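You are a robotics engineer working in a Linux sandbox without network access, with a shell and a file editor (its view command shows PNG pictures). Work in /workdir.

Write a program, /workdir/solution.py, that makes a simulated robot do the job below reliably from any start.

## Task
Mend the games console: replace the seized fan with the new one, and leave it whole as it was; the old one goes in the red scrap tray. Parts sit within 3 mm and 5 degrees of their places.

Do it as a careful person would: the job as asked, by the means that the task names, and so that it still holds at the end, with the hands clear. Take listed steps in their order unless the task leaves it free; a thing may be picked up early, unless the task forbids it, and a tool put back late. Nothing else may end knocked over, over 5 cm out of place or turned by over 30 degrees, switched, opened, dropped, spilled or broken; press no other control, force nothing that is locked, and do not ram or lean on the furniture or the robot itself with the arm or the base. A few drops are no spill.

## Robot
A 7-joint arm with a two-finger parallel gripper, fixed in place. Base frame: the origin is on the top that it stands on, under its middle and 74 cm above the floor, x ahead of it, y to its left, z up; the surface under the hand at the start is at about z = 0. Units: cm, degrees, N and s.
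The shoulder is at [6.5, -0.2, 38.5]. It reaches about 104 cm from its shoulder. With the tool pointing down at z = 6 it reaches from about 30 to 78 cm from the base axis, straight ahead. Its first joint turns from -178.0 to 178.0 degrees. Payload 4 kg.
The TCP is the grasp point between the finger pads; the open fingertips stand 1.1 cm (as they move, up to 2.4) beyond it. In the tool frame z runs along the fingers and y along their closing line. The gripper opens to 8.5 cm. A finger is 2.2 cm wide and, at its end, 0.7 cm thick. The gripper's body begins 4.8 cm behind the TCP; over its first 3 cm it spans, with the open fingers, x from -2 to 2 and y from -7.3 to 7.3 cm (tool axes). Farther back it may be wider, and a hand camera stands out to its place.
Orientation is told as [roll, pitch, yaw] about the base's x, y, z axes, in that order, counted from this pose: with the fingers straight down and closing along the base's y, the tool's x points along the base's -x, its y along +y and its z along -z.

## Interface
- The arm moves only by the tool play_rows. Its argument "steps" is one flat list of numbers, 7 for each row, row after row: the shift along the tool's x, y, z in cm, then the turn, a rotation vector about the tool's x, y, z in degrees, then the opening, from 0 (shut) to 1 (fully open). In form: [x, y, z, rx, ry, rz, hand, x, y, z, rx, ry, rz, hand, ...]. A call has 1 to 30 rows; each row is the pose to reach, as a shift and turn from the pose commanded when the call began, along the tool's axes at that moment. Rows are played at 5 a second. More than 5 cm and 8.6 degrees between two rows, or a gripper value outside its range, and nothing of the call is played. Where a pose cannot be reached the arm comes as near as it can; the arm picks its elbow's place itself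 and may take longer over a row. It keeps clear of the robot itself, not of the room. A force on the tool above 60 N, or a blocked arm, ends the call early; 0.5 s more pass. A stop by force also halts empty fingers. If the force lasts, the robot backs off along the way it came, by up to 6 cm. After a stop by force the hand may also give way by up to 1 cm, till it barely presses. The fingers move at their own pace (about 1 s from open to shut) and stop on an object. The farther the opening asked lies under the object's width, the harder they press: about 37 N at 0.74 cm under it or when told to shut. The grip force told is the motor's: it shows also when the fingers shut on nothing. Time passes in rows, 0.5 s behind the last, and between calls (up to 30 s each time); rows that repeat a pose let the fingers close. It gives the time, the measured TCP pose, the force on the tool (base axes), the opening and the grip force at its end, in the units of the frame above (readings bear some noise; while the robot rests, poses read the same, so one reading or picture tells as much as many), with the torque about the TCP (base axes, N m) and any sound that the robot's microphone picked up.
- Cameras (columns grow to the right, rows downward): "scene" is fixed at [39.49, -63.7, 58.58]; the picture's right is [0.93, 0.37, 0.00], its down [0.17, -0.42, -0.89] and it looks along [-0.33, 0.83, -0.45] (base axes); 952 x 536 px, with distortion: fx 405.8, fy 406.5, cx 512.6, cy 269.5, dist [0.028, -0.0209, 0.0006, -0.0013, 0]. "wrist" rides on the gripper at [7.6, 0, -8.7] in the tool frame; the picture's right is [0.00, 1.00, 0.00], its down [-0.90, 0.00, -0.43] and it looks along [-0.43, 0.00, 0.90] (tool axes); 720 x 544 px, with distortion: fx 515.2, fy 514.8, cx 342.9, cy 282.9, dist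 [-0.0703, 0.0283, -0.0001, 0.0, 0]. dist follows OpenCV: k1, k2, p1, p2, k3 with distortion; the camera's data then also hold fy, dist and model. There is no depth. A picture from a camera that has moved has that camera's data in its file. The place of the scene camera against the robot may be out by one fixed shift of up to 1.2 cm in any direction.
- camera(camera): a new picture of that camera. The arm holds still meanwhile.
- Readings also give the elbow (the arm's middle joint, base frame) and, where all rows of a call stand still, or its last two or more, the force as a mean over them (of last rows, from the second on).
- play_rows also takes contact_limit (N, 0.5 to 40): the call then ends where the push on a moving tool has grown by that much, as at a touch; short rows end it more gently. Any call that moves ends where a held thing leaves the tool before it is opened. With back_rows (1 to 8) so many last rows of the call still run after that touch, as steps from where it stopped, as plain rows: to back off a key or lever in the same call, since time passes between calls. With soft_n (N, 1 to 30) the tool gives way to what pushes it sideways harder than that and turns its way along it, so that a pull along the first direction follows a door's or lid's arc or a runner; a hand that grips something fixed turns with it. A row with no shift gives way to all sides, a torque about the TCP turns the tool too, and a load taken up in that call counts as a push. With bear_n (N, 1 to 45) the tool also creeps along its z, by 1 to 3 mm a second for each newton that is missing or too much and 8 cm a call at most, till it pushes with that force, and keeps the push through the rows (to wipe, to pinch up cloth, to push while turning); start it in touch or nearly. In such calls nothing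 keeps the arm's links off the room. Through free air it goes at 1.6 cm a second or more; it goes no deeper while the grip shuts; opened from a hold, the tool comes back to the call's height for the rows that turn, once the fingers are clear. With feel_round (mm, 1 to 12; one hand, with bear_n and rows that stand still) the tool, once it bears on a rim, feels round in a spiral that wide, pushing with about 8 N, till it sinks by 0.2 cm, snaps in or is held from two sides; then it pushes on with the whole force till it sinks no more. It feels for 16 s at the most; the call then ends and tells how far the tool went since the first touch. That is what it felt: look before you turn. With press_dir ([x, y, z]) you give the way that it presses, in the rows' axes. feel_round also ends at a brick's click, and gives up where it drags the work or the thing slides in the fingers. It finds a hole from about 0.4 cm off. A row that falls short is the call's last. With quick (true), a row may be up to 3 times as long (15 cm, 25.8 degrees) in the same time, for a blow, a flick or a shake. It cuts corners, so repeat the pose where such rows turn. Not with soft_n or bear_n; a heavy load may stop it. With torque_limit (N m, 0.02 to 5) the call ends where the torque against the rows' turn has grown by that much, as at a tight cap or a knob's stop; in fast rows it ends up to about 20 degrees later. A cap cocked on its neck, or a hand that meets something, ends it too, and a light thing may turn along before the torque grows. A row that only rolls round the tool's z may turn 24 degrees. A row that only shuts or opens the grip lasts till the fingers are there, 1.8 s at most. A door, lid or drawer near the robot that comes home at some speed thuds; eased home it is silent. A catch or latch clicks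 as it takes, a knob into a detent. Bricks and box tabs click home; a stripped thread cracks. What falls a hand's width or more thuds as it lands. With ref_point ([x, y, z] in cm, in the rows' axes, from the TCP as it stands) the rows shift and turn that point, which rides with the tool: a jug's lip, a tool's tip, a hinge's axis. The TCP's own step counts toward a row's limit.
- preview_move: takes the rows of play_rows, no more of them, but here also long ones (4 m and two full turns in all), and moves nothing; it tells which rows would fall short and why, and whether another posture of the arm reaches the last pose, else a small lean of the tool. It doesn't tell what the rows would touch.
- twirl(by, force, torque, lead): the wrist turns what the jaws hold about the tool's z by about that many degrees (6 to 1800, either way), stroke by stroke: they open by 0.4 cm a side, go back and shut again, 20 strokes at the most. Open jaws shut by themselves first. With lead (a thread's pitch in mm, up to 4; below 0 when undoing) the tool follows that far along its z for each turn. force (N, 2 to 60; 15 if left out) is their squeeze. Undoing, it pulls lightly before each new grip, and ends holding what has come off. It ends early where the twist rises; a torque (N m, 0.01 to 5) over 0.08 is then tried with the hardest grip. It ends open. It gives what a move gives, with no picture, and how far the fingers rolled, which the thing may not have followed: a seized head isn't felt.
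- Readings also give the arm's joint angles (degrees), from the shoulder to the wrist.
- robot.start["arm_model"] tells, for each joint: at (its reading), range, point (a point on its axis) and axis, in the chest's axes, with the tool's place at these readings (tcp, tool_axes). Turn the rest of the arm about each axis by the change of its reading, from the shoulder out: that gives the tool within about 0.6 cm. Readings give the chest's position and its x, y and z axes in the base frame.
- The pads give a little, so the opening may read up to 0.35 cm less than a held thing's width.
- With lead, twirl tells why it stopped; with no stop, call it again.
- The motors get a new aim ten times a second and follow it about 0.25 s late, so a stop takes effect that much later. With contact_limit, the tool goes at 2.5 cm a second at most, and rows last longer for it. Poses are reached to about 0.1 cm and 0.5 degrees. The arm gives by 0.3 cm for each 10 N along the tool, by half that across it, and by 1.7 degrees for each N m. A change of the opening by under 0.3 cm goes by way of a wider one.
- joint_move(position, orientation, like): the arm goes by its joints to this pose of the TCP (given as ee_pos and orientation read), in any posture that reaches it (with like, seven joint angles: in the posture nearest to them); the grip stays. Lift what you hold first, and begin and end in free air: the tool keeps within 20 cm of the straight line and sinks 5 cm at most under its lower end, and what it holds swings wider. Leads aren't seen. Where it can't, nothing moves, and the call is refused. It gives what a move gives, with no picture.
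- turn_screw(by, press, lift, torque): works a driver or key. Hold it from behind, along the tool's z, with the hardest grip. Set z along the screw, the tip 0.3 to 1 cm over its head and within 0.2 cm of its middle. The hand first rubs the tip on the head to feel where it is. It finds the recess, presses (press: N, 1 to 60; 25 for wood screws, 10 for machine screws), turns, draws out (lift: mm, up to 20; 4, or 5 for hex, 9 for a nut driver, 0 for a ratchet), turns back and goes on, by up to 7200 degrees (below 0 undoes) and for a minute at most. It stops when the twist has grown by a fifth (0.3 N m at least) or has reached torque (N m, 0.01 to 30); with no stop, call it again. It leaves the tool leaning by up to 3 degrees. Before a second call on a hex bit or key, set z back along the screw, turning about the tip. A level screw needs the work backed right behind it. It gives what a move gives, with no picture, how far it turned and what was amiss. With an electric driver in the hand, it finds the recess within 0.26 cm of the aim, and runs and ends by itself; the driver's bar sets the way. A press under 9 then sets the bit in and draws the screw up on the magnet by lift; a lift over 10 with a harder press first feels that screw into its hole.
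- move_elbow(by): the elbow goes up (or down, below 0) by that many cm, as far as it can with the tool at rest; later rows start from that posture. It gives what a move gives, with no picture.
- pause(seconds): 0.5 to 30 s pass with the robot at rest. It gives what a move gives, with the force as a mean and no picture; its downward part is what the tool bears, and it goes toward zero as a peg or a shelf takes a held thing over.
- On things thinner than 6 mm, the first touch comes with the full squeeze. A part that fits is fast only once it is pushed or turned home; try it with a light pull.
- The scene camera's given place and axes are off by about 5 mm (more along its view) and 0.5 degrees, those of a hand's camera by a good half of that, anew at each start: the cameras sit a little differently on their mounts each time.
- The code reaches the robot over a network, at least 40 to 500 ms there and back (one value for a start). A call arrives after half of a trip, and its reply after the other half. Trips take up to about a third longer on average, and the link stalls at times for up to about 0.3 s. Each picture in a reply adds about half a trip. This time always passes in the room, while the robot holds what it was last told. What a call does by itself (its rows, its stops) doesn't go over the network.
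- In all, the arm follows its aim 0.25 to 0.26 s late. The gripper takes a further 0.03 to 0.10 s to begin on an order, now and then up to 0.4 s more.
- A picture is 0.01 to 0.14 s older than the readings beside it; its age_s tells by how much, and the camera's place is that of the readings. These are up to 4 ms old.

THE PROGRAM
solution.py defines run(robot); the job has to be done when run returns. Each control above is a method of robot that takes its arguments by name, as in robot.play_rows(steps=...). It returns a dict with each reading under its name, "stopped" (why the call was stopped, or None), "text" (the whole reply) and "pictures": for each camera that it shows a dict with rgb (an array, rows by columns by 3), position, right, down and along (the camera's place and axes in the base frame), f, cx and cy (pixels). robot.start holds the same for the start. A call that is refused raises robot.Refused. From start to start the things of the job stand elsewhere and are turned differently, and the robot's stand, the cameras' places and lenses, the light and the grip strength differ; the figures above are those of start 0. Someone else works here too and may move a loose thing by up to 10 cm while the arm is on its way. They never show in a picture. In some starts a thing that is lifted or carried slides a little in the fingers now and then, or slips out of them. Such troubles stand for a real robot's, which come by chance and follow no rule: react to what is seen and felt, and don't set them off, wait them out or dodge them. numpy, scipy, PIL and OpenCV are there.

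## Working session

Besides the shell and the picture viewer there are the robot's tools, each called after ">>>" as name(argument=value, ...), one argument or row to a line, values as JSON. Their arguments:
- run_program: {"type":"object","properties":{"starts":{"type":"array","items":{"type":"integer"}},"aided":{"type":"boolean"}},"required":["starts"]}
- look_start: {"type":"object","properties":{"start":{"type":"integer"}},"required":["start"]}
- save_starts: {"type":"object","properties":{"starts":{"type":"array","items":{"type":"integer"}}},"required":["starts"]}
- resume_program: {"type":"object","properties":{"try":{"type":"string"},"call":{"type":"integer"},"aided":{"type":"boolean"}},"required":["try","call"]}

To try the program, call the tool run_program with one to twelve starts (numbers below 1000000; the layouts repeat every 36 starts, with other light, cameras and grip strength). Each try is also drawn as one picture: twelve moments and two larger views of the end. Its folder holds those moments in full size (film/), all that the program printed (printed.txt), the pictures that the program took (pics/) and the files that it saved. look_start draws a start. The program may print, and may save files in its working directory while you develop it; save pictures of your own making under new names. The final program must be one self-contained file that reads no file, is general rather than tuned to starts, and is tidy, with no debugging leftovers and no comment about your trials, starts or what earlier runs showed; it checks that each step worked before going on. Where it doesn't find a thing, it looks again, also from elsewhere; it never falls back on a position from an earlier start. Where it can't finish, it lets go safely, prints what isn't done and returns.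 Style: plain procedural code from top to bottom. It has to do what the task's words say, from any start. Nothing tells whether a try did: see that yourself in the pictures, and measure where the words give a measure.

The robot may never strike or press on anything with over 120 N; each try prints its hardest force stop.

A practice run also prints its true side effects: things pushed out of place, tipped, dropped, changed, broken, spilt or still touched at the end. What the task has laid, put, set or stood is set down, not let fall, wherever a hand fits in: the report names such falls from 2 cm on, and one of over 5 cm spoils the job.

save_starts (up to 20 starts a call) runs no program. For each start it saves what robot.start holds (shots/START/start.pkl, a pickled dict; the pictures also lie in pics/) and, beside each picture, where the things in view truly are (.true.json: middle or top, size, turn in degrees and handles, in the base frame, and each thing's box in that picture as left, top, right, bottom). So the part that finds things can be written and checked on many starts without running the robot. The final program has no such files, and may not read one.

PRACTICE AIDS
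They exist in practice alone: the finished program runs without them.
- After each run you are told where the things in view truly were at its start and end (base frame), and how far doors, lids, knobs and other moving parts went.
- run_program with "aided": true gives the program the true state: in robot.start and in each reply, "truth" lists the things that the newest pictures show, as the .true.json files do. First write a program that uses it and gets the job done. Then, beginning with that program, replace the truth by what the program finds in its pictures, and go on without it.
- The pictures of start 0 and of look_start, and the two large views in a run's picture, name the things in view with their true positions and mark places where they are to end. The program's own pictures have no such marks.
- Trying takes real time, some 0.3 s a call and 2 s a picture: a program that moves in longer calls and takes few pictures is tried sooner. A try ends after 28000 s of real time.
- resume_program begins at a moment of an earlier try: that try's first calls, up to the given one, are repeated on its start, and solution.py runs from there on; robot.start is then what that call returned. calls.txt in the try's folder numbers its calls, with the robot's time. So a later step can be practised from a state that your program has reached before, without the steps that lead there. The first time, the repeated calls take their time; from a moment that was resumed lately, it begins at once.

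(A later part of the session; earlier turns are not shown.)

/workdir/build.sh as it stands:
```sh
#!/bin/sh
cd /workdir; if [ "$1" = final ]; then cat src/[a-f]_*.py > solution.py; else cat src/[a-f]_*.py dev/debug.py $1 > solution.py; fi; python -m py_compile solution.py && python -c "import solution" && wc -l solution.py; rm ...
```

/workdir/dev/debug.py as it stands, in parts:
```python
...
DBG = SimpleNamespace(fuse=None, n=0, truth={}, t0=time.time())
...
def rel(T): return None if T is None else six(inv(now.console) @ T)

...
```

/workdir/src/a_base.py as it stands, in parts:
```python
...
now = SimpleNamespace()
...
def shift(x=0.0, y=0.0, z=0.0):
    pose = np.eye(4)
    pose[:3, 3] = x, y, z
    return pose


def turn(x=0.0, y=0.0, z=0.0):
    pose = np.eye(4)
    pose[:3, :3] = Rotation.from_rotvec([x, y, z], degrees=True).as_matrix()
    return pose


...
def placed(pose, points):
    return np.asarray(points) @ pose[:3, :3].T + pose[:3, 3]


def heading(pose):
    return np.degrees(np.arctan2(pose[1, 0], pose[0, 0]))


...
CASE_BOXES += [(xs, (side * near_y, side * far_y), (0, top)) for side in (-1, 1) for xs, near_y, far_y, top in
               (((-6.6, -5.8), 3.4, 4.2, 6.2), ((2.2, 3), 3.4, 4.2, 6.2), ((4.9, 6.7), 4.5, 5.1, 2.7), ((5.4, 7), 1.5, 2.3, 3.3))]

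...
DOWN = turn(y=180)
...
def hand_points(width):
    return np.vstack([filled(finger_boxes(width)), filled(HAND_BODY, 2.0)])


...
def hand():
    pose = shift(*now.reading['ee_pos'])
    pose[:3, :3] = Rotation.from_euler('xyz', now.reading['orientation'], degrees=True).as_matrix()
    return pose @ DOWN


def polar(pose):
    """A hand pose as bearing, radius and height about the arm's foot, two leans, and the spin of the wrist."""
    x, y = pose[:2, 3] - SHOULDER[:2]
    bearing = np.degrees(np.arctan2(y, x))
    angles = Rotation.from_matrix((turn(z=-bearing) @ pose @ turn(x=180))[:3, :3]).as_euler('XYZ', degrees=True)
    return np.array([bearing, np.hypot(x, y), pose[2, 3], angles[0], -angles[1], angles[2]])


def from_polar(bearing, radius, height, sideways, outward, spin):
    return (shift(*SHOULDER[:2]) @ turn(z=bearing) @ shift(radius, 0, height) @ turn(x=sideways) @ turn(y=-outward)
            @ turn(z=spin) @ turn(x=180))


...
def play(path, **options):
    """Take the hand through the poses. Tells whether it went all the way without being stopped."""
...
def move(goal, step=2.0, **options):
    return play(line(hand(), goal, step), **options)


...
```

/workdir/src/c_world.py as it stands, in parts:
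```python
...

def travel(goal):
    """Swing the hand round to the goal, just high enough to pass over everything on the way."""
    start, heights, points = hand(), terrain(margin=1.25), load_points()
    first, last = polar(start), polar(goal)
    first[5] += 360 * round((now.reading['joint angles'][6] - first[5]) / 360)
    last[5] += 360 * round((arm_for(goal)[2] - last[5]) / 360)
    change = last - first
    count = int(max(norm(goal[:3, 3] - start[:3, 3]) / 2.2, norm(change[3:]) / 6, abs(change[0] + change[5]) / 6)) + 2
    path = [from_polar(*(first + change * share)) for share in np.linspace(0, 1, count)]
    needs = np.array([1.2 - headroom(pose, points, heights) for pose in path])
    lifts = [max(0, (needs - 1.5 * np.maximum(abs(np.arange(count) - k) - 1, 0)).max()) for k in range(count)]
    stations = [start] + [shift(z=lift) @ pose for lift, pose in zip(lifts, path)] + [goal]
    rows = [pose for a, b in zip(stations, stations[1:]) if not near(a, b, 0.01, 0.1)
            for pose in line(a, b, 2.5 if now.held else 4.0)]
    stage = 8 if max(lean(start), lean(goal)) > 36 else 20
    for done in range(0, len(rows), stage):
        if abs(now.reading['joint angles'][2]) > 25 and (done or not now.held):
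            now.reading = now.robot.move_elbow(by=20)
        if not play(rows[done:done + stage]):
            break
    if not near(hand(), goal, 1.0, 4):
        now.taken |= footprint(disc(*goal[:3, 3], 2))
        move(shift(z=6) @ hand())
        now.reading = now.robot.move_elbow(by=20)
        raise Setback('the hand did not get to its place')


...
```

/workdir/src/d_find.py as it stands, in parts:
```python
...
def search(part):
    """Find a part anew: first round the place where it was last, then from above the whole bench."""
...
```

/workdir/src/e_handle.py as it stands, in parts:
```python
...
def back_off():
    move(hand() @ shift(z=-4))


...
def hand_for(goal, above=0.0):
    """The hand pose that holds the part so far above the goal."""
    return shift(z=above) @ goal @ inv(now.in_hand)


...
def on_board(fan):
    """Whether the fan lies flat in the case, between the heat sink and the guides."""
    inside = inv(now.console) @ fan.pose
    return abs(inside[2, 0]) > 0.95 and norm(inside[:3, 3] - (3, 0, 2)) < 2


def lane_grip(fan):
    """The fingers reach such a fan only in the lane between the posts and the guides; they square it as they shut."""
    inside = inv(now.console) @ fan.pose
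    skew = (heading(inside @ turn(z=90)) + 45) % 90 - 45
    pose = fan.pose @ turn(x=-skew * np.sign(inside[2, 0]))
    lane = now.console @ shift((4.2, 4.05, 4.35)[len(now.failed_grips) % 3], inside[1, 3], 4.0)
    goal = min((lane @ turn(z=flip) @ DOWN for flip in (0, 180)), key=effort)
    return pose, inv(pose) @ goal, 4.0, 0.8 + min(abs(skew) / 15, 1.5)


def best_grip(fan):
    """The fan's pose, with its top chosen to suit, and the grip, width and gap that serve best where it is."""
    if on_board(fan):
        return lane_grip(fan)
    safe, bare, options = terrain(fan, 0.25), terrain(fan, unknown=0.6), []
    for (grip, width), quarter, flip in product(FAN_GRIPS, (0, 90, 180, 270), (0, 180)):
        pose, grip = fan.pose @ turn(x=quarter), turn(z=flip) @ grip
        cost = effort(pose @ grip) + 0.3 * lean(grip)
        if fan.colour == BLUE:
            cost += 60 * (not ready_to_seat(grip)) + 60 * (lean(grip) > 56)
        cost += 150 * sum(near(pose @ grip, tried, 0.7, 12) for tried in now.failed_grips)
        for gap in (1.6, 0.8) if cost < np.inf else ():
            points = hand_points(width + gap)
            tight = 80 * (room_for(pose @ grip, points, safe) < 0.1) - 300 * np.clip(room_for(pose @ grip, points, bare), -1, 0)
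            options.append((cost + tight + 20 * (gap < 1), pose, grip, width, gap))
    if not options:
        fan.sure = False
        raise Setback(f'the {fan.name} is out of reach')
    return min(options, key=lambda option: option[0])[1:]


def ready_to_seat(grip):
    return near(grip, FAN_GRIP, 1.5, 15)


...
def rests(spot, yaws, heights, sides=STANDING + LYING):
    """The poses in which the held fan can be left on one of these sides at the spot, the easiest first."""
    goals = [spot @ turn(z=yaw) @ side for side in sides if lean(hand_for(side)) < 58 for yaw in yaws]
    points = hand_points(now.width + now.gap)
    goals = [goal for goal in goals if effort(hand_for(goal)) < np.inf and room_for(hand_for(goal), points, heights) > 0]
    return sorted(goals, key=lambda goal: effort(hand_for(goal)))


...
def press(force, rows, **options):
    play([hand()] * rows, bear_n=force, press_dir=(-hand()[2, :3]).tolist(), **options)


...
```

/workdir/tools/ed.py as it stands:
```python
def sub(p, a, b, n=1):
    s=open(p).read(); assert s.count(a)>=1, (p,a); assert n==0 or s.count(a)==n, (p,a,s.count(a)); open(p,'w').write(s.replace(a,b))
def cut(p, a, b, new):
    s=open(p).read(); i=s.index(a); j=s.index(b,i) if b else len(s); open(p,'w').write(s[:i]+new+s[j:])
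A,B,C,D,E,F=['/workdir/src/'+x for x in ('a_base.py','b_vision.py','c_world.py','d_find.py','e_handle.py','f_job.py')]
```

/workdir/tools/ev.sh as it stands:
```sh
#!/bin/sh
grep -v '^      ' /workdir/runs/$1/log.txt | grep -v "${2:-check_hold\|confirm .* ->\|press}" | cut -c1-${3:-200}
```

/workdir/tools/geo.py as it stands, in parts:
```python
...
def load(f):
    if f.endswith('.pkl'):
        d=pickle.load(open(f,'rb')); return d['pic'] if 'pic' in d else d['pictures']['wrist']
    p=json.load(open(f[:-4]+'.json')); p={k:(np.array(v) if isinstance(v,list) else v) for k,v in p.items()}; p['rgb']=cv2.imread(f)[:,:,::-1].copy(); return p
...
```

```bash
cd /workdir; for s in 7 12 18 19; do echo == $s; tools/ev.sh 027_start$s 'check_hold\|confirm .* ->\|press\|locate_tray\|search\|Trying' 160 | sed -n '/Injected/,$p' | grep -v 'take shield\|take lid' | head -$([ $s = 18 ] && echo 9 || echo 14); done; grep -A14 'Injected seized' runs/027_start12/log.txt | cut -c1-260; grep -B4 'fingers met' runs/027_start18/log.txt | grep 'play_' | cut -c1-200 | head -12
```

```text
== 7
Injected seized fan [ 4.08  0.77  7.6  -0.   33.05  8.6 ]
[203.2] examine_fan seized fan -> (np.True_, '[  4.37  -0.49   2.99  92.49 -49.96  97.29] share 0.62 v28', ([26.8, 63.6, 3.1], 9.0, 90))
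[210.0] best_grip seized fan -> (array([  2.09,   0.  ,   1.46, 180.  , -55.  , 180.  ]), (4.0, 0.8), 'lean 5')
[225.1] take seized fan -> ('grip', array([  2.09,   0.  ,   1.46, 180.  , -55.  , 180.  ]), array([-0.03,  0.03,  0.  , -0.1 ,  0.45, -0.  ]), 3.98)
[239.2] set_down -> [ 19.     8.96   1.    90.   -90.     0.  ]
[244.3] best_grip new fan -> (array([  0. ,   0. ,   2.7, 180. ,   0. , 180. ]), (4.0, 1.6), 'lean 0')
[257.9] take new fan -> ('grip', array([  0. ,   0. ,   2.7, 180. ,   0. , 180. ]), array([ 0.03,  0.02, -0.05, -0.25, -0.31,  0.3 ]), 4.0)
Injected new fan [  3.44  -0.26   7.6    0.    36.44 -14.64]
[293.6] examine_fan new fan -> (np.True_, '[   4.14    0.78    3.4     0.02   -0.3  -106.33] share 0.70 v39', ([28.1, 63.9, 3.4], 164.0, 90))
[293.6] best_grip new fan -> (array([  0. ,   0. ,   2.7, 180. ,   0. , 180. ]), (4.0, 1.6), 'lean 0')
[312.6] take new fan -> ('grip', array([  0. ,   0. ,   2.7, 180. ,   0. , 180. ]), array([-0.  , -0.03,  0.06, -0.17,  0.07,  0.08]), 4.0)
[329.7] insert -> [ 0.06 -0.03 -0.12  0.06 -0.29 -0.17]
[332.8] check_home new fan -> [6.2 0.  3.4 0.  0.  0. ] share 0.82 v44
[360.5] insert -> [ 0.03  0.02 -0.05  0.03 -0.04 -0.04]
== 12
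Injected seized fan [ 3.44  0.12  7.6  -0.   39.51  7.77]
Stopped: the hand did not get to its place. Not done: put the seized fan in the tray; seat the new fan; put the shield back; put the lid back
== 18
Injected seized fan [ 3.35  0.7   7.6   0.   15.39  9.82]
[149.4] examine_fan seized fan -> (np.True_, '[  3.07   0.95   2.04   8.88 -85.62 -17.09] share 0.60 v23', ([62.3, 22.4, 2.0], -142.0, 90))
[158.1] best_grip seized fan -> (array([   2.04,    0.04,   -0.98, -179.01,  -85.81, -179.7 ]), (4.0, np.float64(1.3494511333668822)), 'lean 0')
[166.7] !! take the fingers met something beside the seized fan share 0.60 v24
[188.4] examine_fan seized fan -> (np.True_, '[  3.09   0.93   2.13  79.76 -73.66 -88.64] share 0.52 v29', ([62.3, 22.4, 2.0], -142.0, 90))
[196.7] best_grip seized fan -> (array([   1.8 ,    0.52,   -0.95, -119.85,  -89.47,  136.19]), (4.0, np.float64(1.4200627323691852)), 'lean 0')
[205.4] !! take the fingers met something beside the seized fan share 0.52 v30
[227.8] examine_fan seized fan -> (np.True_, '[   3.09    0.97    2.06 -152.85  -85.3   -35.71] share 0.49 v35', ([62.3, 22.4, 2.0], -142.0, 90))
[236.8] best_grip seized fan -> (array([  2.01,  -0.09,   1.13,   2.55,  86.18, 179.8 ]), (4.0, np.float64(1.375928942125188)), 'lean 0')
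== 19
Injected seized fan [ 3.98 -0.41  7.6  -0.   32.47  0.31]
[149.1] examine_fan seized fan -> (np.True_, '[  5.46  -0.26   3.02 -90.5   50.93 -90.95] share 0.73 v25', ([66.9, 28.6, 3.0], 135.0, 90))
[156.7] best_grip seized fan -> (array([ -1.82,   0.  ,   1.82, 180.  ,  45.  , 180.  ]), (4.0, 1.6), 'lean 6')
[167.2] take seized fan -> ('grip', array([ -1.82,   0.  ,   1.82, 180.  ,  45.  , 180.  ]), array([-0.05,  0.7 , -0.55, -1.18, -0.53, -0.27]), 4.03)
[185.8] set_down -> [18.99  9.04  2.4   0.    0.   89.94]
[191.8] best_grip new fan -> (array([  0. ,   0. ,   2.7, 180. ,   0. , 180. ]), (4.0, 1.6), 'lean 0')
[202.2] take new fan -> ('grip', array([  0. ,   0. ,   2.7, 180. ,   0. , 180. ]), array([-0.09, -0.05, -0.06,  0.03,  0.04, -0.15]), 4.01)
Injected new fan [ 3.57  0.74  7.6   0.   24.66 13.31]
[231.4] examine_fan new fan -> (np.True_, '[   5.9    -0.28    3.02 -178.86  -51.04   87.45] share 0.89 v36', ([66.6, 28.3, 3.1], -46.0, 90))
[231.4] best_grip new fan -> (array([  2.09,   0.  ,   1.46, 180.  , -55.  , 180.  ]), (4.0, 1.6), 'lean 4')
[244.8] take new fan -> ('grip', array([  2.09,   0.  ,   1.46, 180.  , -55.  , 180.  ]), array([-0.04, -0.41, -0.19,  0.56, -0.  ,  0.73]), 4.09)
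[260.5] set_down -> [ 13.94 -11.34   2.04   0.   -10.    80.  ]
[273.0] examine_fan new fan -> (np.True_, '[ 13.99 -10.98   1.91  89.62  -0.06  79.85] share 0.97 v41', ([53.3, 30.2, 2.0], -55.0, 90))
[273.0] best_grip new fan -> (array([  0. ,   0. ,   2.7, 180. ,   0. , 180. ]), (4.0, 1.6), 'lean 0')
Injected seized fan [ 3.44  0.12  7.6  -0.   39.51  7.77]
       174.1 play_ [27.61, 62.9, 9.73] [0.4, 39.8, -81.5] F [0.3, 0.4, 0.3] w 5.57 J [ 41  63 -32  95   3  -3  46]  
Trying again: the seized fan slipped out of the fingers
       178.0 move_ [27.61, 62.88, 9.69] [0.4, 39.8, -81.4] F [0.6, 0.0, 0.0] w 5.57 J [ 50  59 -17  95  73 -12 -33]  out of reach, approached as far as the arm can: row 1
       180.8 play_ [23.91, 64.47, 26.13] [7.8, 10.3, -60.2] F [0.0, 0.3, 0.5] w 8.52 J [  89   49   35   65  147  -62 -115]  
       182.6 move_ [23.92, 64.52, 26.18] [7.8, 10.3, -60.1] F [-0.1, 0.4, -0.3] w 8.52 J [  78   47   10   64  168  -58 -128]  out of reach, approached as far as the arm can: row 1
       183.4 play_ [23.33, 64.63, 28.1] [7.7, 6.4, -57.9] F [0.2, 0.5, -0.8] w 8.52 J [  82   48   15   58  168  -66 -127]  
       187.8 play_ [29.25, 62.77, 28.23] [-5.1, 8.5, -139.3] F [-0.4, -0.2, -0.5] w 8.52 J [  96   74  102   58   92 -100 -175]  out of reach, approached as far as the arm can: row 15 (row 15: joint 7 at its end (1 is at the shoulder); short by 0.6 cm and 7.0 
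       188.7 play_ [29.03, 62.83, 28.91] [-5.1, 8.5, -138.8] F [-0.8, 0.4, -0.5] w 8.52 J [  96   71   98   58   96  -98 -175]  out of reach, approached as far as the arm can: row 1 (row 1: joint 7 at its end (1 is at the shoulder); short by 0.8 cm and 1.0 deg
       189.7 move_ [29.04, 62.82, 28.91] [-5.1, 8.5, -138.8] F [0.2, 0.1, -0.2] w 8.52 J [  96   71   98   58   96  -98 -175]  out of reach, approached as far as the arm can: row 1
[189.7] !! search the hand did not get to its place share 0.96 v31
Trying again: the hand did not get to its place
       190.7 move_ [29.04, 62.82, 28.92] [-5.1, 8.5, -138.8] F [0.4, 0.4, 0.4] w 8.52 J [  96   71   98   58   96  -98 -175]  out of reach, approached as far as the arm can: row 1
       191.6 play_ [29.07, 62.78, 28.96] [-5.1, 8.7, -139.3] F [-0.3, -0.6, 0.2] w 8.52 J [  96   73  101   58   93 -100 -176]  out of reach, approached as far as the arm can: row 1 (row 1: joint 7 at its end (1 is at the shoulder); short by 0.4 cm and 5.0 deg
       192.4 play_ [28.78, 62.78, 29.65] [-4.8, 8.6, -138.5] F [0.6, -0.5, -0.9] w 8.52 J [  97   71   99   57   96  -99 -176]  out of reach, approached as far as the arm can: row 1 (row 1: joint 7 at its end (1 is at the shoulder); short by 0.8 cm and 1.0 deg
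       161.9 play_ [61.53, 21.48, 7.85] [0.0, -0.2, -135.1] F [-0.3, -0.6, 0.2] w 5.41 J [23 60  3 72 -4 48 26]  
       162.9 play_ [61.52, 21.47, 8.01] [0.0, -0.1, -135.1] F [1.4, -0.7, 0.1] w 5.41 J [23 59  3 73 -4 48 26]  
       165.3 play_ [61.51, 21.59, 5.32] [-0.1, -0.2, -134.6] F [0.0, 0.4, 1.5] w 5.41 J [23 62  3 72 -4 46 27] stopped in row 7: the force on the tool changed by as much as was asked; the commanded po
       166.7 play_ [61.32, 21.63, 9.31] [0.0, -0.2, -134.6] F [-0.6, -1.0, -0.7] w 5.41 J [23 58  3 73 -3 50 26]  
       200.7 play_ [61.63, 21.84, 7.86] [0.0, 0.0, -134.9] F [0.3, -0.9, 0.8] w 5.5 J [23 60  4 72 -5 48 27]  
       201.7 play_ [61.57, 21.56, 7.99] [0.0, 0.0, -135.0] F [0.6, 0.0, 0.7] w 5.5 J [23 59  4 73 -5 48 27]  
       203.9 play_ [61.6, 21.64, 5.72] [0.1, -0.1, -135.1] F [-0.5, -1.4, -0.3] w 5.5 J [24 62  6 72 -6 46 28] stopped in row 7: the force on the tool changed by as much as was asked; the commanded po
       205.4 play_ [61.61, 21.61, 9.75] [0.1, -0.1, -135.1] F [-0.1, 0.6, 0.7] w 5.5 J [24 58  6 72 -6 50 28]  
       240.5 play_ [61.38, 21.36, 8.02] [0.0, -0.2, -134.9] F [1.2, 0.2, 0.8] w 5.42 J [24 59  6 73 -6 48 28]  
       241.6 play_ [61.33, 21.46, 8.05] [0.0, -0.2, -135.0] F [-0.3, 0.0, -0.8] w 5.42 J [24 59  6 73 -6 48 28]  
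       243.9 play_ [61.31, 21.53, 5.3] [-0.1, -0.2, -134.9] F [-0.8, 0.6, 1.0] w 5.42 J [24 62  5 73 -6 46 28] stopped in row 7: the force on the tool changed by as much as was asked; the commanded po
       245.1 play_ [61.32, 21.31, 9.3] [0.1, 0.3, -135.0] F [0.3, -0.3, 0.6] w 5.42 J [24 58  5 74 -6 48 28]  
```

```bash
cd /workdir; cat > /tmp/e5.py <<'EOF'
exec(open('/workdir/tools/ed.py').read())
sub(A, "((5.4, 7), 1.5, 2.3, 3.3)", "((5.3, 7.1), 1.5, 2.3, 3.3)")
cut(E, "def lane_grip(fan):", "def best_grip(fan):", '''def centre_on_board(fan):
    """Drag such a fan to the middle of the guides under the shut fingertips: elsewhere the posts are in the way."""
    x, y = placed(inv(now.console), fan.pose[:3, 3])[:2]
    touch = min((now.console @ shift(x, y, 5) @ turn(z=spin) @ DOWN for spin in (-90, 90)), key=effort)
    now.opening, fan.sure = 0, False
    travel(touch @ shift(z=-4))
    if move(touch @ shift(z=-0.7), 0.5, contact_limit=3):
        move(touch @ shift(z=0.6), 0.2, contact_limit=2)
        press(4, 4)
        move(now.console @ shift(3.3 - x, -y) @ inv(now.console) @ hand(), 0.12, bear_n=4)
    back_off()


def board_grip(fan):
    """The grip that reaches it there, between the posts and the guides; the fingers square it as they shut."""
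    inside = inv(now.console) @ fan.pose
    skew = (heading(inside @ turn(z=90)) + 45) % 90 - 45
    pose = fan.pose @ turn(x=-skew * np.sign(inside[2, 0]))
    tips = now.console @ shift((3.7, 3.55, 3.85)[len(now.failed_grips) % 3], inside[1, 3], 1.85) @ turn(y=10)
    goal = min((tips @ shift(z=2.1) @ turn(z=spin) @ DOWN for spin in (0, 180)), key=effort)
    return pose, inv(pose) @ goal, 4.0, 0.8 + min(abs(skew) / 40, 0.5)


''')
sub(E, "    if on_board(fan):\n        return lane_grip(fan)\n", """    if on_board(fan) and abs(placed(inv(now.console), fan.pose[:3, 3])[1]) > 0.25:
        centre_on_board(fan)
        search(fan)
    if on_board(fan):
        return board_grip(fan)
""")
sub(C, "def travel(goal):", '''def regain_posture():
    """Rise above everything and bring the arm back to its usual posture: elbow up, wrist unwound."""
    unwind = now.reading['joint angles'][6] / 8
    move(shift(z=8) @ hand() @ turn(z=unwind))
    bearing, *_, spin = polar(hand())
    move(from_polar(bearing, 50, 42, 0, 10, spin - unwind))
    pose = from_polar(bearing, 50, 42, 0, 10, 0) @ DOWN
    angles = Rotation.from_matrix(pose[:3, :3]).as_euler('xyz', degrees=True)
    if hand()[2, 3] > 36:
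        now.reading = now.robot.joint_move(position=pose[:3, 3].tolist(), orientation=angles.tolist(),
                                           like=[float(bearing), 20, 0, 80, 0, 70, 0])


def travel(goal):''')
sub(C, """        if abs(now.reading['joint angles'][2]) > 25 and (done or not now.held):
""", """        _, _, elbow_swing, _, _, wrist_bend, _ = now.reading['joint angles']
        if abs(elbow_swing) > 25 and abs(wrist_bend) > 20 and (done or not now.held):
""")
sub(C, """        move(shift(z=6) @ hand())
        now.reading = now.robot.move_elbow(by=20)
""", "        regain_posture()\n")
EOF
python /tmp/e5.py
cat > dev/inj3.py <<'EOF'

_take = take
DROPS = {'seized fan': 1, 'new fan': 1}
def take(part, *a, **k):
    _take(part, *a, **k)
    step = [f for f in (sys._getframe(1), sys._getframe(2), sys._getframe(3)) if f.f_code.co_name in ('scrap', 'fit_new_fan')]
    if step and DROPS.get(part.name) and ready_to_seat(inv(now.in_hand)):
        DROPS[part.name] -= 1; r = DBG.rng
        goal = now.console @ shift(r.uniform(3.0, 3.6), r.uniform(-1, 1), 7.6) @ turn(z=r.uniform(-15, 15)) @ turn(y=r.uniform(10, 20))
        travel(hand_for(goal, 1.5)); move(hand_for(goal)); print('Injected', part.name, rel(goal))
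        now.opening = 5.6
        try: play([hand()] * 3)
        finally:
            if part.name == 'seized fan':
                move(shift(z=15) @ hand()); regain_posture()
EOF
./build.sh dev/inj3.py
```

```text
1228 solution.py
```

>>> run_program(
  starts=[18,12,20,22],
  aided=true,
)

```text
start 18: the program crashed; ended at 176 s after 90 calls; force stops 0; side effects: con worn is still touched; picture: runs/028_start18/film.png
truly, at the start (base frame, cm): new fan middle [48.7, 20.6, 2.4], turned -180.0 degrees; console lid middle [63.9, 25.2, 6.3], turned -135.0 degrees; red scrap tray top [56.8, 5.4, 0.4], turned -135.0 degrees; red scrap tray middle [56.8, 5.4, 1.3], turned -135.0 degrees; fan holder middle [48.6, 15.9, 0.9], turned -100.0 degrees; leaflet middle [82.1, -0.7, 13.3], turned -136.0 degrees; ball top middle [35.1, -11.8, 3.0], turned -135.0 degrees; memory card middle [40.2, -16.8, 3.3], turned -135.0 degrees; dust washer middle [31.2, -7.8, 1.9], turned -135.0 degrees; shaft sleeve middle [27.2, -3.9, 2.1], turned -135.0 degrees; peg holder middle [31.2, -7.8, 1.2], turned -135.0 degrees
truly, at the end (base frame, cm): new fan middle [48.7, 20.6, 2.4], turned -180.0 degrees; steel shield middle [30.6, 33.1, 1.3], turned -135.0 degrees; console lid middle [58.6, 43.5, 3.1], turned -134.0 degrees; seized fan middle [62.0, 22.6, 2.0], turned 112.0 degrees; red scrap tray top [56.8, 5.4, 0.4], turned -135.0 degrees; fan holder middle [48.6, 15.9, 0.9], turned -100.0 degrees; red scrap tray middle [56.8, 5.4, 1.3], turned -135.0 degrees; leaflet middle [82.1, -0.7, 13.3], turned -136.0 degrees; dust washer middle [31.2, -7.8, 1.9], turned -135.0 degrees; peg holder middle [31.2, -7.8, 1.2], turned -135.0 degrees; ball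 top middle [35.1, -11.8, 3.0], turned -135.0 degrees; shaft sleeve middle [27.2, -3.9, 2.1], turned -135.0 degrees
 seized fan slipped out of the fingers | real 136 s, 24 views
Traceback (most recent call last):
  File "solution.py", line 1209, in run
    with contextlib.redirect_stdout(log): _run(Spy(robot))
                                          ~~~~^^^^^^^^^^^^
  File "solution.py", line 1114, in run
    persist(*steps[0][1:])
    ~~~~~~~^^^^^^^^^^^^^^^
  File "solution.py", line 1070, in persist
    return step(*parts)
  File "solution.py", line 1003, in scrap
    take_fan(fan, *best_grip(fan))
                   ~~~~~~~~~^^^^^
  File "solution.py", line 1177, in g
    try: r = f(*a, **k)
             ~^^^^^^^^^
  File "solution.py", line 832, in best_grip
    centre_on_board(fan)
    ~~~~~~~~~~~~~~~^^^^^
  File "solution.py", line 814, in centre_on_board
    press(4, 4)
    ~~~~~^^^^^^
  File "solution.py", line 1180, in g
    say(name, *[x.name for x in a if hasattr(x, 'name')], '->', show(r, *a)); return r
                                                                ~~~~^^^^^^^
  File "solution.py", line 1201, in <lambda>
    wrap('press', lambda r, *a: (a, height_over(now.held.home)))
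                                                ^^^^^^^^^^^^^
AttributeError: 'NoneType' object has no attribute 'home'

start 12: the program ran to its end; ended at 221 s after 109 calls; force stops 0; side effects: none; picture: runs/028_start12/film.png
truly, at the start (base frame, cm): new fan middle [21.6, 54.4, 2.4], turned 169.0 degrees; console lid middle [27.3, 68.0, 6.3], turned -90.0 degrees; red scrap tray top [36.3, 49.0, 0.4], turned -90.0 degrees; fan holder middle [18.2, 49.5, 0.9], turned -96.0 degrees; shaft sleeve middle [22.0, 21.5, 2.1], turned -90.0 degrees; dust washer middle [27.6, 21.5, 1.9], turned -90.0 degrees; ball top middle [33.2, 21.5, 3.0], turned -90.0 degrees; red scrap tray middle [36.3, 49.0, 1.3], turned -90.0 degrees; peg holder middle [27.6, 21.5, 1.2], turned -90.0 degrees; memory card middle [40.3, 21.5, 3.3], turned -90.0 degrees
truly, at the end (base frame, cm): new fan middle [26.5, 52.0, 2.0], turned 130.0 degrees; steel shield middle [6.4, 48.0, 1.3], turned -90.0 degrees; console lid middle [8.4, 68.0, 3.1], turned -90.0 degrees; seized fan middle [27.3, 65.6, 2.0], turned -92.0 degrees; red scrap tray top [36.3, 49.0, 0.4], turned -90.0 degrees; fan holder middle [18.2, 49.5, 0.9], turned -96.0 degrees; red scrap tray middle [36.3, 49.0, 1.3], turned -90.0 degrees; leaflet middle [56.8, 69.6, 13.3], turned -85.0 degrees
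 seized fan slipped out of the fingers; re is no room to turn the seized fan; re is no room to turn the seized fan; re is no room to turn the seized fan; re is no room to turn the seized fan; re is no room to turn the seized fan; re is no room to turn the seized fan; Stopped: there is no room to turn the seized fan. Not done: put the seized fan in the tray; seat the new fan; put the shield back; | real 203 s, 29 views

start 20: the program ran to its end; ended at 357 s after 198 calls; force stops 0; side effects: none; picture: runs/028_start20/film.png
truly, at the start (base frame, cm): new fan middle [9.6, 59.2, 2.0], turned -12.0 degrees; console lid middle [22.3, 68.0, 6.3], turned -90.0 degrees; red scrap tray top [31.3, 49.0, 0.4], turned -90.0 degrees; fan holder middle [18.3, 50.5, 0.9], turned -90.0 degrees; red scrap tray middle [31.3, 49.0, 1.3], turned -90.0 degrees; leaflet middle [49.6, 61.1, 13.3], turned -89.0 degrees; ball top middle [28.2, 21.5, 3.0], turned -90.0 degrees; dust washer middle [22.6, 21.5, 1.9], turned -90.0 degrees; shaft sleeve middle [17.0, 21.5, 2.1], turned -90.0 degrees; peg holder middle [22.6, 21.5, 1.2], turned -90.0 degrees; memory card middle [35.3, 21.5, 3.3], turned -90.0 degrees
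truly, at the end (base frame, cm): console lid middle [22.3, 68.0, 6.3], turned -90.0 degrees; seized fan middle [31.3, 48.9, 1.0], turned -59.0 degrees; fan holder middle [18.3, 50.5, 0.9], turned -90.0 degrees; red scrap tray middle [31.3, 49.0, 1.3], turned -90.0 degrees; leaflet middle [49.6, 61.1, 13.3], turned -89.0 degrees
 seized fan slipped out of the fingers;  new fan slipped out of the fingers; The console is mended and closed; the seized fan is in the tray. | real 260 s, 55 views

start 22: the program crashed; ended at 239 s after 136 calls; force stops 0; side effects: con fan is still touched; picture: runs/028_start22/film.png
truly, at the start (base frame, cm): new fan middle [19.7, 34.4, 2.0], turned 7.0 degrees; console lid middle [22.3, 63.0, 6.3], turned -90.0 degrees; red scrap tray top [31.3, 44.0, 0.4], turned -90.0 degrees; memory card middle [35.3, 16.5, 3.3], turned -90.0 degrees; leaflet middle [50.0, 51.5, 13.3], turned -83.0 degrees; ball top middle [28.2, 16.5, 3.0], turned -90.0 degrees; red scrap tray middle [31.3, 44.0, 1.3], turned -90.0 degrees; dust washer middle [22.6, 16.5, 1.9], turned -90.0 degrees; peg holder middle [22.6, 16.5, 1.2], turned -90.0 degrees; shaft sleeve middle [17.0, 16.5, 2.1], turned -90.0 degrees; fan holder middle [18.3, 45.5, 0.9], turned -90.0 degrees; leaflet middle [54.2, -4.0, 13.3], turned -90.0 degrees
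truly, at the end (base frame, cm): new fan middle [22.9, 59.7, 2.0], turned -161.0 degrees; steel shield middle [7.2, 43.1, 1.3], turned -90.0 degrees; console lid middle [3.2, 63.0, 3.1], turned -90.0 degrees; seized fan middle [31.2, 44.0, 2.4], turned 0.0 degrees; red scrap tray top [31.3, 44.0, 0.4], turned -90.0 degrees; fan holder middle [18.3, 45.5, 0.9], turned -90.0 degrees; red scrap tray middle [31.3, 44.0, 1.3], turned -90.0 degrees; leaflet middle [50.0, 51.5, 13.3], turned -83.0 degrees; dust washer middle [22.6, 16.5, 1.9], turned -90.0 degrees; peg holder middle [22.6, 16.5, 1.2], turned -90.0 degrees; ball top middle [28.2, 16.5, 3.0], turned -90.0 degrees; shaft sleeve middle [17.0, 16.5, 2.1], turned -90.0 degrees; memory card middle [35.3, 16.5, 3.3], turned -90.0 degrees
 seized fan slipped out of the fingers;  new fan slipped out of the fingers | real 184 s, 36 views
Traceback (most recent call last):
  File "solution.py", line 1209, in run
    with contextlib.redirect_stdout(log): _run(Spy(robot))
                                          ~~~~^^^^^^^^^^^^
  File "solution.py", line 1114, in run
    persist(*steps[0][1:])
    ~~~~~~~^^^^^^^^^^^^^^^
  File "solution.py", line 1070, in persist
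    return step(*parts)
  File "solution.py", line 1020, in fit_new_fan
    take_fan(fan, *stand_ready(fan))
                   ~~~~~~~~~~~^^^^^
  File "solution.py", line 958, in stand_ready
    choice = best_grip(fan)
  File "solution.py", line 1177, in g
    try: r = f(*a, **k)
             ~^^^^^^^^^
  File "solution.py", line 832, in best_grip
    centre_on_board(fan)
    ~~~~~~~~~~~~~~~^^^^^
  File "solution.py", line 814, in centre_on_board
    press(4, 4)
    ~~~~~^^^^^^
  File "solution.py", line 1180, in g
    say(name, *[x.name for x in a if hasattr(x, 'name')], '->', show(r, *a)); return r
                                                                ~~~~^^^^^^^
  File "solution.py", line 1201, in <lambda>
    wrap('press', lambda r, *a: (a, height_over(now.held.home)))
                                                ^^^^^^^^^^^^^
AttributeError: 'NoneType' object has no attribute 'home'
```

```bash
cd /workdir; sed -i "s/(a, height_over(now.held.home))/(a, now.held and height_over(now.held.home))/" dev/debug.py; for s in 12 20; do echo == $s; tools/ev.sh 028_start$s 'confirm .* ->\|press\|locate_tray\|search\|Trying' 190 | sed -n '/Injected/,$p' | grep -v 'take shield\|take lid' | head -14; done; grep -A7 'Injected seized' runs/028_start12/log.txt | cut -c1-200
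```

```text
== 12
Injected seized fan [ 3.54 -0.1   7.6   0.   19.24 -4.75]
[169.9] examine_fan seized fan -> (np.True_, '[ 2.94 -0.    2.07 -5.64 76.88 97.12] share 0.52 v28', ([27.4, 65.1, 2.0], 95.0, 90))
[175.0] best_grip seized fan -> (array([ -1.84,  -1.07,   0.42, 102.83,  -2.2 ,  98.14]), (4.0, np.float64(1.115215336734216)), 'lean 10')
[184.8] take seized fan -> ('grip', array([ -1.84,  -1.07,   0.42, 102.83,  -2.2 ,  98.14]), array([-0.02, -0.03,  0.  , -0.04, -0.1 ,  0.23]), 4.01)
Stopped: there is no room to turn the seized fan. Not done: put the seized fan in the tray; seat the new fan; put the shield back; put the lid back
== 20
Injected seized fan [ 3.42 -0.85  7.6   0.   13.83  1.92]
[149.2] examine_fan seized fan -> (np.True_, '[  3.3   -0.12   1.9   24.91 -89.12 -24.57] share 0.51 v23', ([22.2, 64.7, 2.0], 75.0, 90))
[155.1] best_grip seized fan -> (array([  2.02,   0.01,  -0.74,  -0.03, -80.8 ,   0.4 ]), (4.0, np.float64(0.8085747192342083)), 'lean 10')
[165.2] take seized fan -> ('grip', array([  2.02,   0.01,  -0.74,  -0.03, -80.8 ,   0.4 ]), array([-0.01, -0.01, -0.01,  0.13,  0.3 , -0.18]), 4.01)
[171.4] check_hold -> True [ 18.89   9.14   3.77 172.4  -85.32  97.64] share 0.89 v26 slide [-0.26  0.07  0.27  0.43  4.94  0.18]
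[179.0] set_down -> [ 19.02   8.99   1.   -89.97 -90.     0.  ]
[184.2] best_grip new fan -> (array([  0. ,   0. ,   2.7, 180. ,   0. , 180. ]), (4.0, 1.6), 'lean 0')
[196.1] take new fan -> ('grip', array([  0. ,   0. ,   2.7, 180. ,   0. , 180. ]), array([-0.02,  0.07, -0.05,  0.02,  0.14, -0.14]), 4.0)
Injected new fan [ 3.44  0.82  7.6   0.   10.14 -9.52]
[226.9] examine_fan new fan -> (np.True_, '[  4.01  -0.24   3.47 -88.83  -0.19 -12.24] share 0.77 v33', ([22.0, 64.0, 3.4], -103.0, 0))
[226.9] best_grip new fan -> (array([  0. ,   0. ,   2.7, 180. ,   0. ,  90. ]), (1.2, 1.6), 'lean 1')
[243.1] take new fan -> ('grip', array([  0. ,   0. ,   2.7, 180. ,   0. ,  90. ]), array([ 0.  , -0.08, -0.01,  0.1 , -0.16, -0.04]), 1.22)
[247.9] check_hold -> True [  4.21 -13.17   4.1   -1.35  -0.25  80.44] share 0.91 v35 slide [ 0.06 -0.04 -0.37  0.15  1.35  0.25]
[255.8] set_down -> [  4. -13.   2.   0.   0.  80.]
Injected seized fan [ 3.54 -0.1   7.6   0.   19.24 -4.75]
       143.0 play_ [27.16, 63.42, 10.28] [-0.1, 19.3, -94.2] F [0.3, -1.2, 0.3] w 5.63 J [ 68  56  -1  79 -12  27  27]  
       145.3 play_ [27.15, 63.36, 25.29] [-0.1, 19.3, -94.2] F [-0.6, 0.5, -0.6] w 5.63 J [ 70  44   2  74 -11  45  24]  
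       146.9 play_ [27.18, 63.34, 33.33] [-1.2, 19.3, -97.4] F [0.6, 0.3, 0.1] w 5.63 J [ 71  39   4  66 -10  56  19]  
       149.6 play_ [21.9, 47.51, 42.1] [1.4, 10.0, -99.2] F [0.5, -0.1, -1.2] w 5.63 J [75 19  5 81 -2 70 11]  
       151.1 joint [21.8, 47.45, 42.0] [-0.1, 10.0, -108.7] F [-0.3, 1.1, 0.0] w 5.63 J [71 19 -1 82  0 69  0]  
Trying again: the seized fan slipped out of the fingers
       153.8 play_ [30.58, 62.1, 28.17] [-7.8, 6.6, -158.8] F [-0.1, 0.6, 0.2] w 8.48 J [ 72  47   9  58  -8  65 -42]  
```

```bash
cd /workdir; cat > /tmp/e6.py <<'EOF'
exec(open('/workdir/tools/ed.py').read())
sub(E, """    inside = inv(now.console) @ fan.pose
    return abs(inside[2, 0]) > 0.95 and norm(inside[:3, 3] - (3, 0, 2)) < 2
""", """    x, y, z = placed(inv(now.console), fan.pose[:3, 3])
    return np.hypot(x - 3, y) < 2 and z < 2.5
""")
sub(E, "    pose = fan.pose @ turn(x=-skew * np.sign(inside[2, 0]))\n", "    pose = now.console @ shift(*inside[:2, 3], 2) @ turn(y=-90 * np.sign(inside[2, 0]))\n")
sub(E, "    points = hand_points(now.width + now.gap)\n    goals = [goal for goal in goals if", "    points, heights = hand_points(now.width + now.gap), np.where(heights > 0, heights, -0.4)\n    goals = [goal for goal in goals if")
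EOF
python /tmp/e6.py; sed -i '/^        finally:/,$d; s/        try: play(\[hand()\] \* 3)/        play([hand()] * 3)/; s/r.uniform(-1, 1), 7.6/r.choice([-1, 1]) * r.uniform(0.5, 1.1), 7.6/' dev/inj3.py; ./build.sh dev/inj3.py
```

```text
1225 solution.py
```

>>> run_program(
  starts=[18,22,23,24],
  aided=true,
)

```text
start 18: the program ran to its end; ended at 615 s after 306 calls; force stops 0; side effects: none; picture: runs/029_start18/film.png
truly, at the start (base frame, cm): new fan middle [48.7, 20.6, 2.4], turned -180.0 degrees; console lid middle [63.9, 25.2, 6.3], turned -135.0 degrees; red scrap tray top [56.8, 5.4, 0.4], turned -135.0 degrees; red scrap tray middle [56.8, 5.4, 1.3], turned -135.0 degrees; fan holder middle [48.6, 15.9, 0.9], turned -100.0 degrees; leaflet middle [82.1, -0.7, 13.3], turned -136.0 degrees; ball top middle [35.1, -11.8, 3.0], turned -135.0 degrees; memory card middle [40.2, -16.8, 3.3], turned -135.0 degrees; dust washer middle [31.2, -7.8, 1.9], turned -135.0 degrees; shaft sleeve middle [27.2, -3.9, 2.1], turned -135.0 degrees; peg holder middle [31.2, -7.8, 1.2], turned -135.0 degrees
truly, at the end (base frame, cm): new fan middle [62.9, 22.6, 2.0], turned -49.0 degrees; steel shield middle [30.7, 33.1, 1.3], turned -135.0 degrees; console lid middle [51.8, 40.2, 3.1], turned -135.0 degrees; seized fan middle [56.9, 5.4, 1.0], turned 141.0 degrees; red scrap tray top [56.8, 5.4, 0.4], turned -135.0 degrees; fan holder middle [48.6, 15.9, 0.9], turned -100.0 degrees; red scrap tray middle [56.8, 5.4, 1.3], turned -135.0 degrees; leaflet middle [82.1, -0.7, 13.3], turned -136.0 degrees
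 lid slipped out of the fingers;  seized fan slipped out of the fingers;  new fan slipped out of the fingers;  fingers met something beside the new fan;  fingers missed the new fan;  fingers missed the new fan;  fingers met something beside the new fan;  fingers missed the new fan;  fingers met something beside the new fan; Stopped: the new fan slipped out of the fingers. Not done: seat the new fan; put the shield back; put the lid back | real 355 s, 85 views

start 22: the program ran to its end; ended at 378 s after 204 calls; force stops 0; side effects: none; picture: runs/029_start22/film.png
truly, at the start (base frame, cm): new fan middle [19.7, 34.4, 2.0], turned 7.0 degrees; console lid middle [22.3, 63.0, 6.3], turned -90.0 degrees; red scrap tray top [31.3, 44.0, 0.4], turned -90.0 degrees; memory card middle [35.3, 16.5, 3.3], turned -90.0 degrees; leaflet middle [50.0, 51.5, 13.3], turned -83.0 degrees; ball top middle [28.2, 16.5, 3.0], turned -90.0 degrees; red scrap tray middle [31.3, 44.0, 1.3], turned -90.0 degrees; dust washer middle [22.6, 16.5, 1.9], turned -90.0 degrees; peg holder middle [22.6, 16.5, 1.2], turned -90.0 degrees; shaft sleeve middle [17.0, 16.5, 2.1], turned -90.0 degrees; fan holder middle [18.3, 45.5, 0.9], turned -90.0 degrees; leaflet middle [54.2, -4.0, 13.3], turned -90.0 degrees
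truly, at the end (base frame, cm): new fan middle [19.7, 34.4, 2.0], turned 7.0 degrees; steel shield middle [7.2, 43.0, 1.3], turned -90.0 degrees; console lid middle [3.3, 63.2, 3.1], turned -90.0 degrees; seized fan middle [22.4, 59.4, 2.0], turned -119.0 degrees; red scrap tray top [31.3, 44.0, 0.4], turned -90.0 degrees; fan holder middle [18.3, 45.5, 0.9], turned -90.0 degrees; red scrap tray middle [31.3, 44.0, 1.3], turned -90.0 degrees; leaflet middle [50.0, 51.5, 13.3], turned -83.0 degrees
 seized fan slipped out of the fingers;  fingers met something beside the seized fan;  fingers met something beside the seized fan;  fingers met something beside the seized fan;  fingers met something beside the seized fan;  fingers met something beside the seized fan;  fingers met something beside the seized fan; Stopped: the fingers met something beside the seized fan. Not done: put the seized fan in the tray; seat the new fan; put the shie | real 230 s, 62 views

start 23: the program ran to its end; ended at 343 s after 210 calls; force stops 0; side effects: none; picture: runs/029_start23/film.png
truly, at the start (base frame, cm): new fan middle [17.9, 37.1, 2.0], turned 35.0 degrees; console lid middle [27.3, 58.0, 6.3], turned -90.0 degrees; red scrap tray top [36.3, 39.0, 0.4], turned -90.0 degrees; fan holder middle [23.3, 40.5, 0.9], turned -90.0 degrees
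truly, at the end (base frame, cm): console lid middle [27.3, 58.0, 6.3], turned -90.0 degrees; seized fan middle [36.3, 39.2, 2.4], turned -1.0 degrees; red scrap tray top [36.3, 39.0, 0.4], turned -90.0 degrees; fan holder middle [23.3, 40.5, 0.9], turned -90.0 degrees; red scrap tray middle [36.3, 39.0, 1.3], turned -90.0 degrees; leaflet middle [52.7, 71.2, 13.3], turned -81.0 degrees
 seized fan slipped out of the fingers;  new fan slipped out of the fingers; The console is mended and closed; the seized fan is in the tray. | real 231 s, 56 views

start 24: the program ran to its end; ended at 426 s after 233 calls; force stops 0; side effects: none; picture: runs/029_start24/film.png
truly, at the start (base frame, cm): new fan middle [14.4, 54.2, 2.0], turned -119.0 degrees; console lid middle [27.3, 53.0, 6.3], turned -90.0 degrees; memory card middle [40.3, 6.5, 3.3], turned -90.0 degrees; ball top middle [33.2, 6.5, 3.0], turned -90.0 degrees; red scrap tray middle [36.3, 34.0, 1.3], turned -90.0 degrees; dust washer middle [27.6, 6.5, 1.9], turned -90.0 degrees; peg holder middle [27.6, 6.5, 1.2], turned -90.0 degrees; leaflet middle [59.2, -14.0, 13.3], turned -90.0 degrees; shaft sleeve middle [22.0, 6.5, 2.1], turned -90.0 degrees; leaflet middle [55.5, 50.0, 13.3], turned -90.0 degrees; fan holder middle [23.3, 35.5, 0.9], turned -90.0 degrees
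truly, at the end (base frame, cm): new fan middle [12.2, 55.2, 2.0], turned 170.0 degrees; steel shield middle [4.6, 69.2, 1.3], turned -90.0 degrees; console lid middle [0.2, 41.2, 3.1], turned -90.0 degrees; seized fan middle [26.5, 50.7, 2.9], turned -90.0 degrees; fan holder middle [23.3, 35.5, 0.9], turned -90.0 degrees; red scrap tray middle [36.3, 34.0, 1.3], turned -90.0 degrees; leaflet middle [55.5, 50.0, 13.3], turned -90.0 degrees
 seized fan slipped out of the fingers;  fingers met something beside the seized fan;  seized fan is not where it was;  fingers met something beside the seized fan;  fingers met something beside the seized fan;  fingers met something beside the seized fan;  seized fan is not where it was; Stopped: the fingers met something beside the seized fan. Not done: put the seized fan in the tray; seat the new fan; put the shie | real 259 s, 74 views
```

```bash
cd /workdir; cat > tools/ev2.py <<'EOF'
import sys,re,pickle,glob,numpy as np
np.set_printoptions(precision=2,suppress=True)
run=sys.argv[1]; d=pickle.load(open(sorted(glob.glob(f'/workdir/runs/{run}/v*.pkl'))[-1],'rb')); C=np.linalg.inv(d['console']); yaw=np.degrees(np.arctan2(d['console'][1,0],d['console'][0,0]))
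L=open(f'/workdir/runs/{run}/log.txt').read().split('\n'); on=len(sys.argv)<3; n=0
def loc(p): return (C@np.r_[p,1])[:3]
nums=lambda s:[float(x) for x in re.findall(r'-?\d+\.?\d*',s)]
for l in L:
    if not on and sys.argv[2] in l: on=True
    if not on: continue
    o=None
    if 'examine_fan' in l and '->' in l:
        m=re.search(r"'\[(.*?)\] share (.*?) v(\d+)', (.*)",l)
        if m:
            t=nums(m.group(4)); o=f"{l[:7]} seen {np.array(nums(m.group(1))).round(1)} {m.group(2)} v{m.group(3)} true {loc(t[:3]) if t else ''} {(t[3]-yaw+180)%360-180 if t else 0:.0f}"
    elif 'best_grip' in l: o=l[:7]+' grip '+re.sub(r'\s+|np.float64|array',' ',l[l.find('->')+2:])[:90]
    elif l.startswith('      ') and 'stopped' in l: o='      stop '+str(loc(nums(l[l.find('['):])[:3]))+' '+re.search(r'F \[.*?\] w \S+',l).group(0)
    elif l.startswith(('Trying','Injected','Stopped')) or ' take ' in l and '->' in l or 'press' in l or 'set_down' in l: o=l[:70]
    if o: print(o); n+=1
    if len(sys.argv)>3 and n>=int(sys.argv[3]): break
EOF
python tools/ev2.py 029_start18 'Injected seized' 42;  python tools/ev2.py 029_start22 'Injected seized' 13;  python tools/ev2.py 029_start24 'Injected seized' 16
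```

```text
Injected seized fan [  3.24  -1.     7.6    0.    19.02 -14.61]
Trying again: the seized fan slipped out of the fingers
[177.8] seen [  3.2  -0.8   1.9 -58.9  88.2 -78.6] 0.50 v30 true [ 3.05 -0.8   2.  ] -111
      stop [ 3.15 -0.84  5.  ] F [0.5, -0.1, 0.1] w 0.0
[196.0] press -> ((4, 4), None)
[221.9] seen [   3.2   -0.     1.9 -136.8   88.5  -66.1] 0.70 v36 true [ 3.19 -0.09  2.  ] 105
[221.9] grip  ( ([ -1.92, -0. , 0.83, -180. , 80. , -180. ]), (4.0,  (1.2821836177738306)), 'lean 10')
[237.7] take seized fan -> ('grip', array([  -1.92,   -0.  ,    0.83, 
      stop [18.91  7.61  3.32] F [0.5, 0.0, 0.4] w 4.04
[252.1] set_down -> [18.99  9.07  1.   89.95 90.    0.  ]
[255.0] grip  ( ([ 0. , 0. , 2.7, 180. , 0. , 180. ]), (4.0, 1.6), 'lean 14')
[265.6] take new fan -> ('grip', array([  0. ,   0. ,   2.7, 180. ,   
Injected new fan [ 3.16  0.56  7.6  -0.   18.9   0.32]
Trying again: the new fan slipped out of the fingers
[292.1] seen [  3.3  -0.7   2.  151.2  89.1  34.4] 0.53 v45 true [ 3.19 -0.66  2.  ] 153
      stop [ 3.37 -0.64  4.98] F [0.5, -0.4, 0.5] w 0.0
[309.2] press -> ((4, 4), None)
[334.8] seen [  3.2  -0.    2.  170.4  87.8  53.9] 0.52 v50 true [ 3.19 -0.09  2.  ] 99
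[334.8] grip  ( ([ -1.92, 0. , 0.71, -180. , 80. , -180. ]), (4.0, 1.3), 'lean 10')
      stop [ 4.06 -0.03  4.56] F [2.1, -0.4, -0.6] w 5.31
Trying again: the fingers met something beside the new fan
[370.9] seen [   3.1    0.1    2.   -17.1   88.5 -133.4] 0.53 v55 true [3.05 0.05 2.  ] -53
[370.9] grip  ( ([ -1.92, 0. , 1.14, -180. , 80. , -180. ]), (4.0, 1.3), 'lean 10')
Trying again: the fingers missed the new fan
[409.6] seen [   3.     0.3    2.  -170.7   88.8   78.2] 0.53 v60 true [2.91 0.33 2.  ] 45
      stop [2.97 0.32 4.99] F [-0.8, 0.4, 0.8] w 0.01
[425.9] press -> ((4, 4), None)
[451.1] seen [  3.3   0.1   2.  129.1  89.  -71.7] 0.58 v65 true [ 3.26 -0.02  2.  ] -155
[451.1] grip  ( ([ -1.92, 0. , 0.75, -180. , 80. , -180. ]), (4.0, 1.3), 'lean 10')
Trying again: the fingers missed the new fan
[489.8] seen [   2.9    0.2    2.  -125.7   89.1  130.1] 0.89 v70 true [2.84 0.12 2.  ] 45
[489.8] grip  ( ([ -1.92, 0. , 0.99, -180. , 80. , -180. ]), (4.0,  (1.1545942335971437)), 'lean 10')
      stop [4.29 0.2  5.87] F [-2.1, -0.6, 0.3] w 5.16
Trying again: the fingers met something beside the new fan
[522.5] seen [  2.9   0.2   2.  100.1  88.8  86. ] 0.89 v75 true [2.84 0.12 2.  ] 45
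[522.5] grip  ( ([ -1.92, -0. , 1.3 , -180. , 80. , -180. ]), (4.0,  (1.1546839781046119)), 'lean 10')
Trying again: the fingers missed the new fan
[562.0] seen [  2.9   0.2   2.   52.9  89.5 128.8] 0.89 v80 true [2.84 0.12 2.  ] 45
[562.0] grip  ( ([ -1.92, 0. , 1.16, -180. , 80. , -180. ]), (4.0,  (1.1524121760415902)), 'lean 10')
      stop [4.24 0.15 4.56] F [-0.7, 1.4, 0.7] w 5.12
Trying again: the fingers met something beside the new fan
[597.2] seen [ 2.9  0.2  2.  61.  89.2 46.9] 0.90 v85 true [2.84 0.12 2.  ] 45
Injected seized fan [ 3.33  0.75  7.6   0.   10.78 -1.36]
Trying again: the seized fan slipped out of the fingers
[142.3] seen [  3.9  -0.    2.    8.  -72.3  49.8] 0.48 v25 true [ 3.93 -0.13  2.  ] -123
[149.6] grip  ( ([ 1.92, 0. , -0.15, 0. , -80. , -0. ]), (4.0, 1.3), 'lean 10')
      stop [ 4.17 -0.01  4.67] F [-0.3, -0.1, 0.6] w 5.33
Trying again: the fingers met something beside the seized fan
[177.5] seen [   3.8   -0.1    1.9 -126.2  -87.1  -87.2] 0.53 v31 true [ 3.83 -0.13  2.  ] -66
[183.6] grip  ( ([ 1.92, -0. , -0.08, 0. , -80. , -0. ]), (4.0, 1.3), 'lean 10')
      stop [ 4.09 -0.13  4.61] F [0.7, -1.2, 1.2] w 5.32
Trying again: the fingers met something beside the seized fan
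[211.5] seen [   3.8   -0.     1.9 -160.5  -86.7  -53.1] 0.45 v37 true [ 3.83 -0.13  2.  ] -124
[219.2] grip  ( ([ 1.92, 0. , -0.46, 0. , -80. , -0. ]), (4.0, 1.3), 'lean 10')
      stop [ 4.42 -0.01  4.57] F [0.5, 0.3, 0.0] w 5.33
Injected seized fan [ 3.2  -0.8   7.6   0.   12.65 -1.47]
Trying again: the seized fan slipped out of the fingers
[188.5] seen [  2.3  -0.7   2.9  87.9 -55.    1.7] 0.68 v30 true [ 2.35 -0.8   2.9 ] 0
[196.4] grip  ( ([ 2.09, 0. , 1.46, 180. , -55. , 180. ]), (4.0, 1.6), 'lean 1')
      stop [ 2.3  -0.58  7.37] F [0.0, -1.5, 1.0] w 5.66
Trying again: the fingers met something beside the seized fan
[225.8] seen [  2.3  -0.7   2.9  87.3 -54.8   2.1] 0.68 v37 true [ 2.35 -0.8   2.9 ] 0
[233.2] grip  ( ([ 1.67, 0. , 1.98, 180. , -40. , 180. ]), (4.0, 1.6), 'lean 15')
Trying again: the seized fan is not where it was
[257.6] seen [  2.3  -0.7   2.9  88.3 -55.    1.5] 0.71 v44 true [ 2.35 -0.8   2.9 ] 0
[265.4] grip  ( ([ 2.15, 0. , 0.78, 180. , -70. , 180. ]), (4.0, 1.6), 'lean 15')
      stop [ 3.49 -0.59  7.34] F [1.1, -0.5, 1.8] w 5.59
Trying again: the fingers met something beside the seized fan
[295.0] seen [  2.3  -0.7   2.9  87.3 -55.2   2.2] 0.63 v51 true [ 2.35 -0.8   2.9 ] 0
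[303.7] grip  ( ([ 2.15, -0. , 0.78, 180. , 70. , -0. ]), (4.0, 1.6), 'lean 15')
      stop [ 3.59 -0.44  7.26] F [0.0, -1.0, 1.2] w 5.59
```

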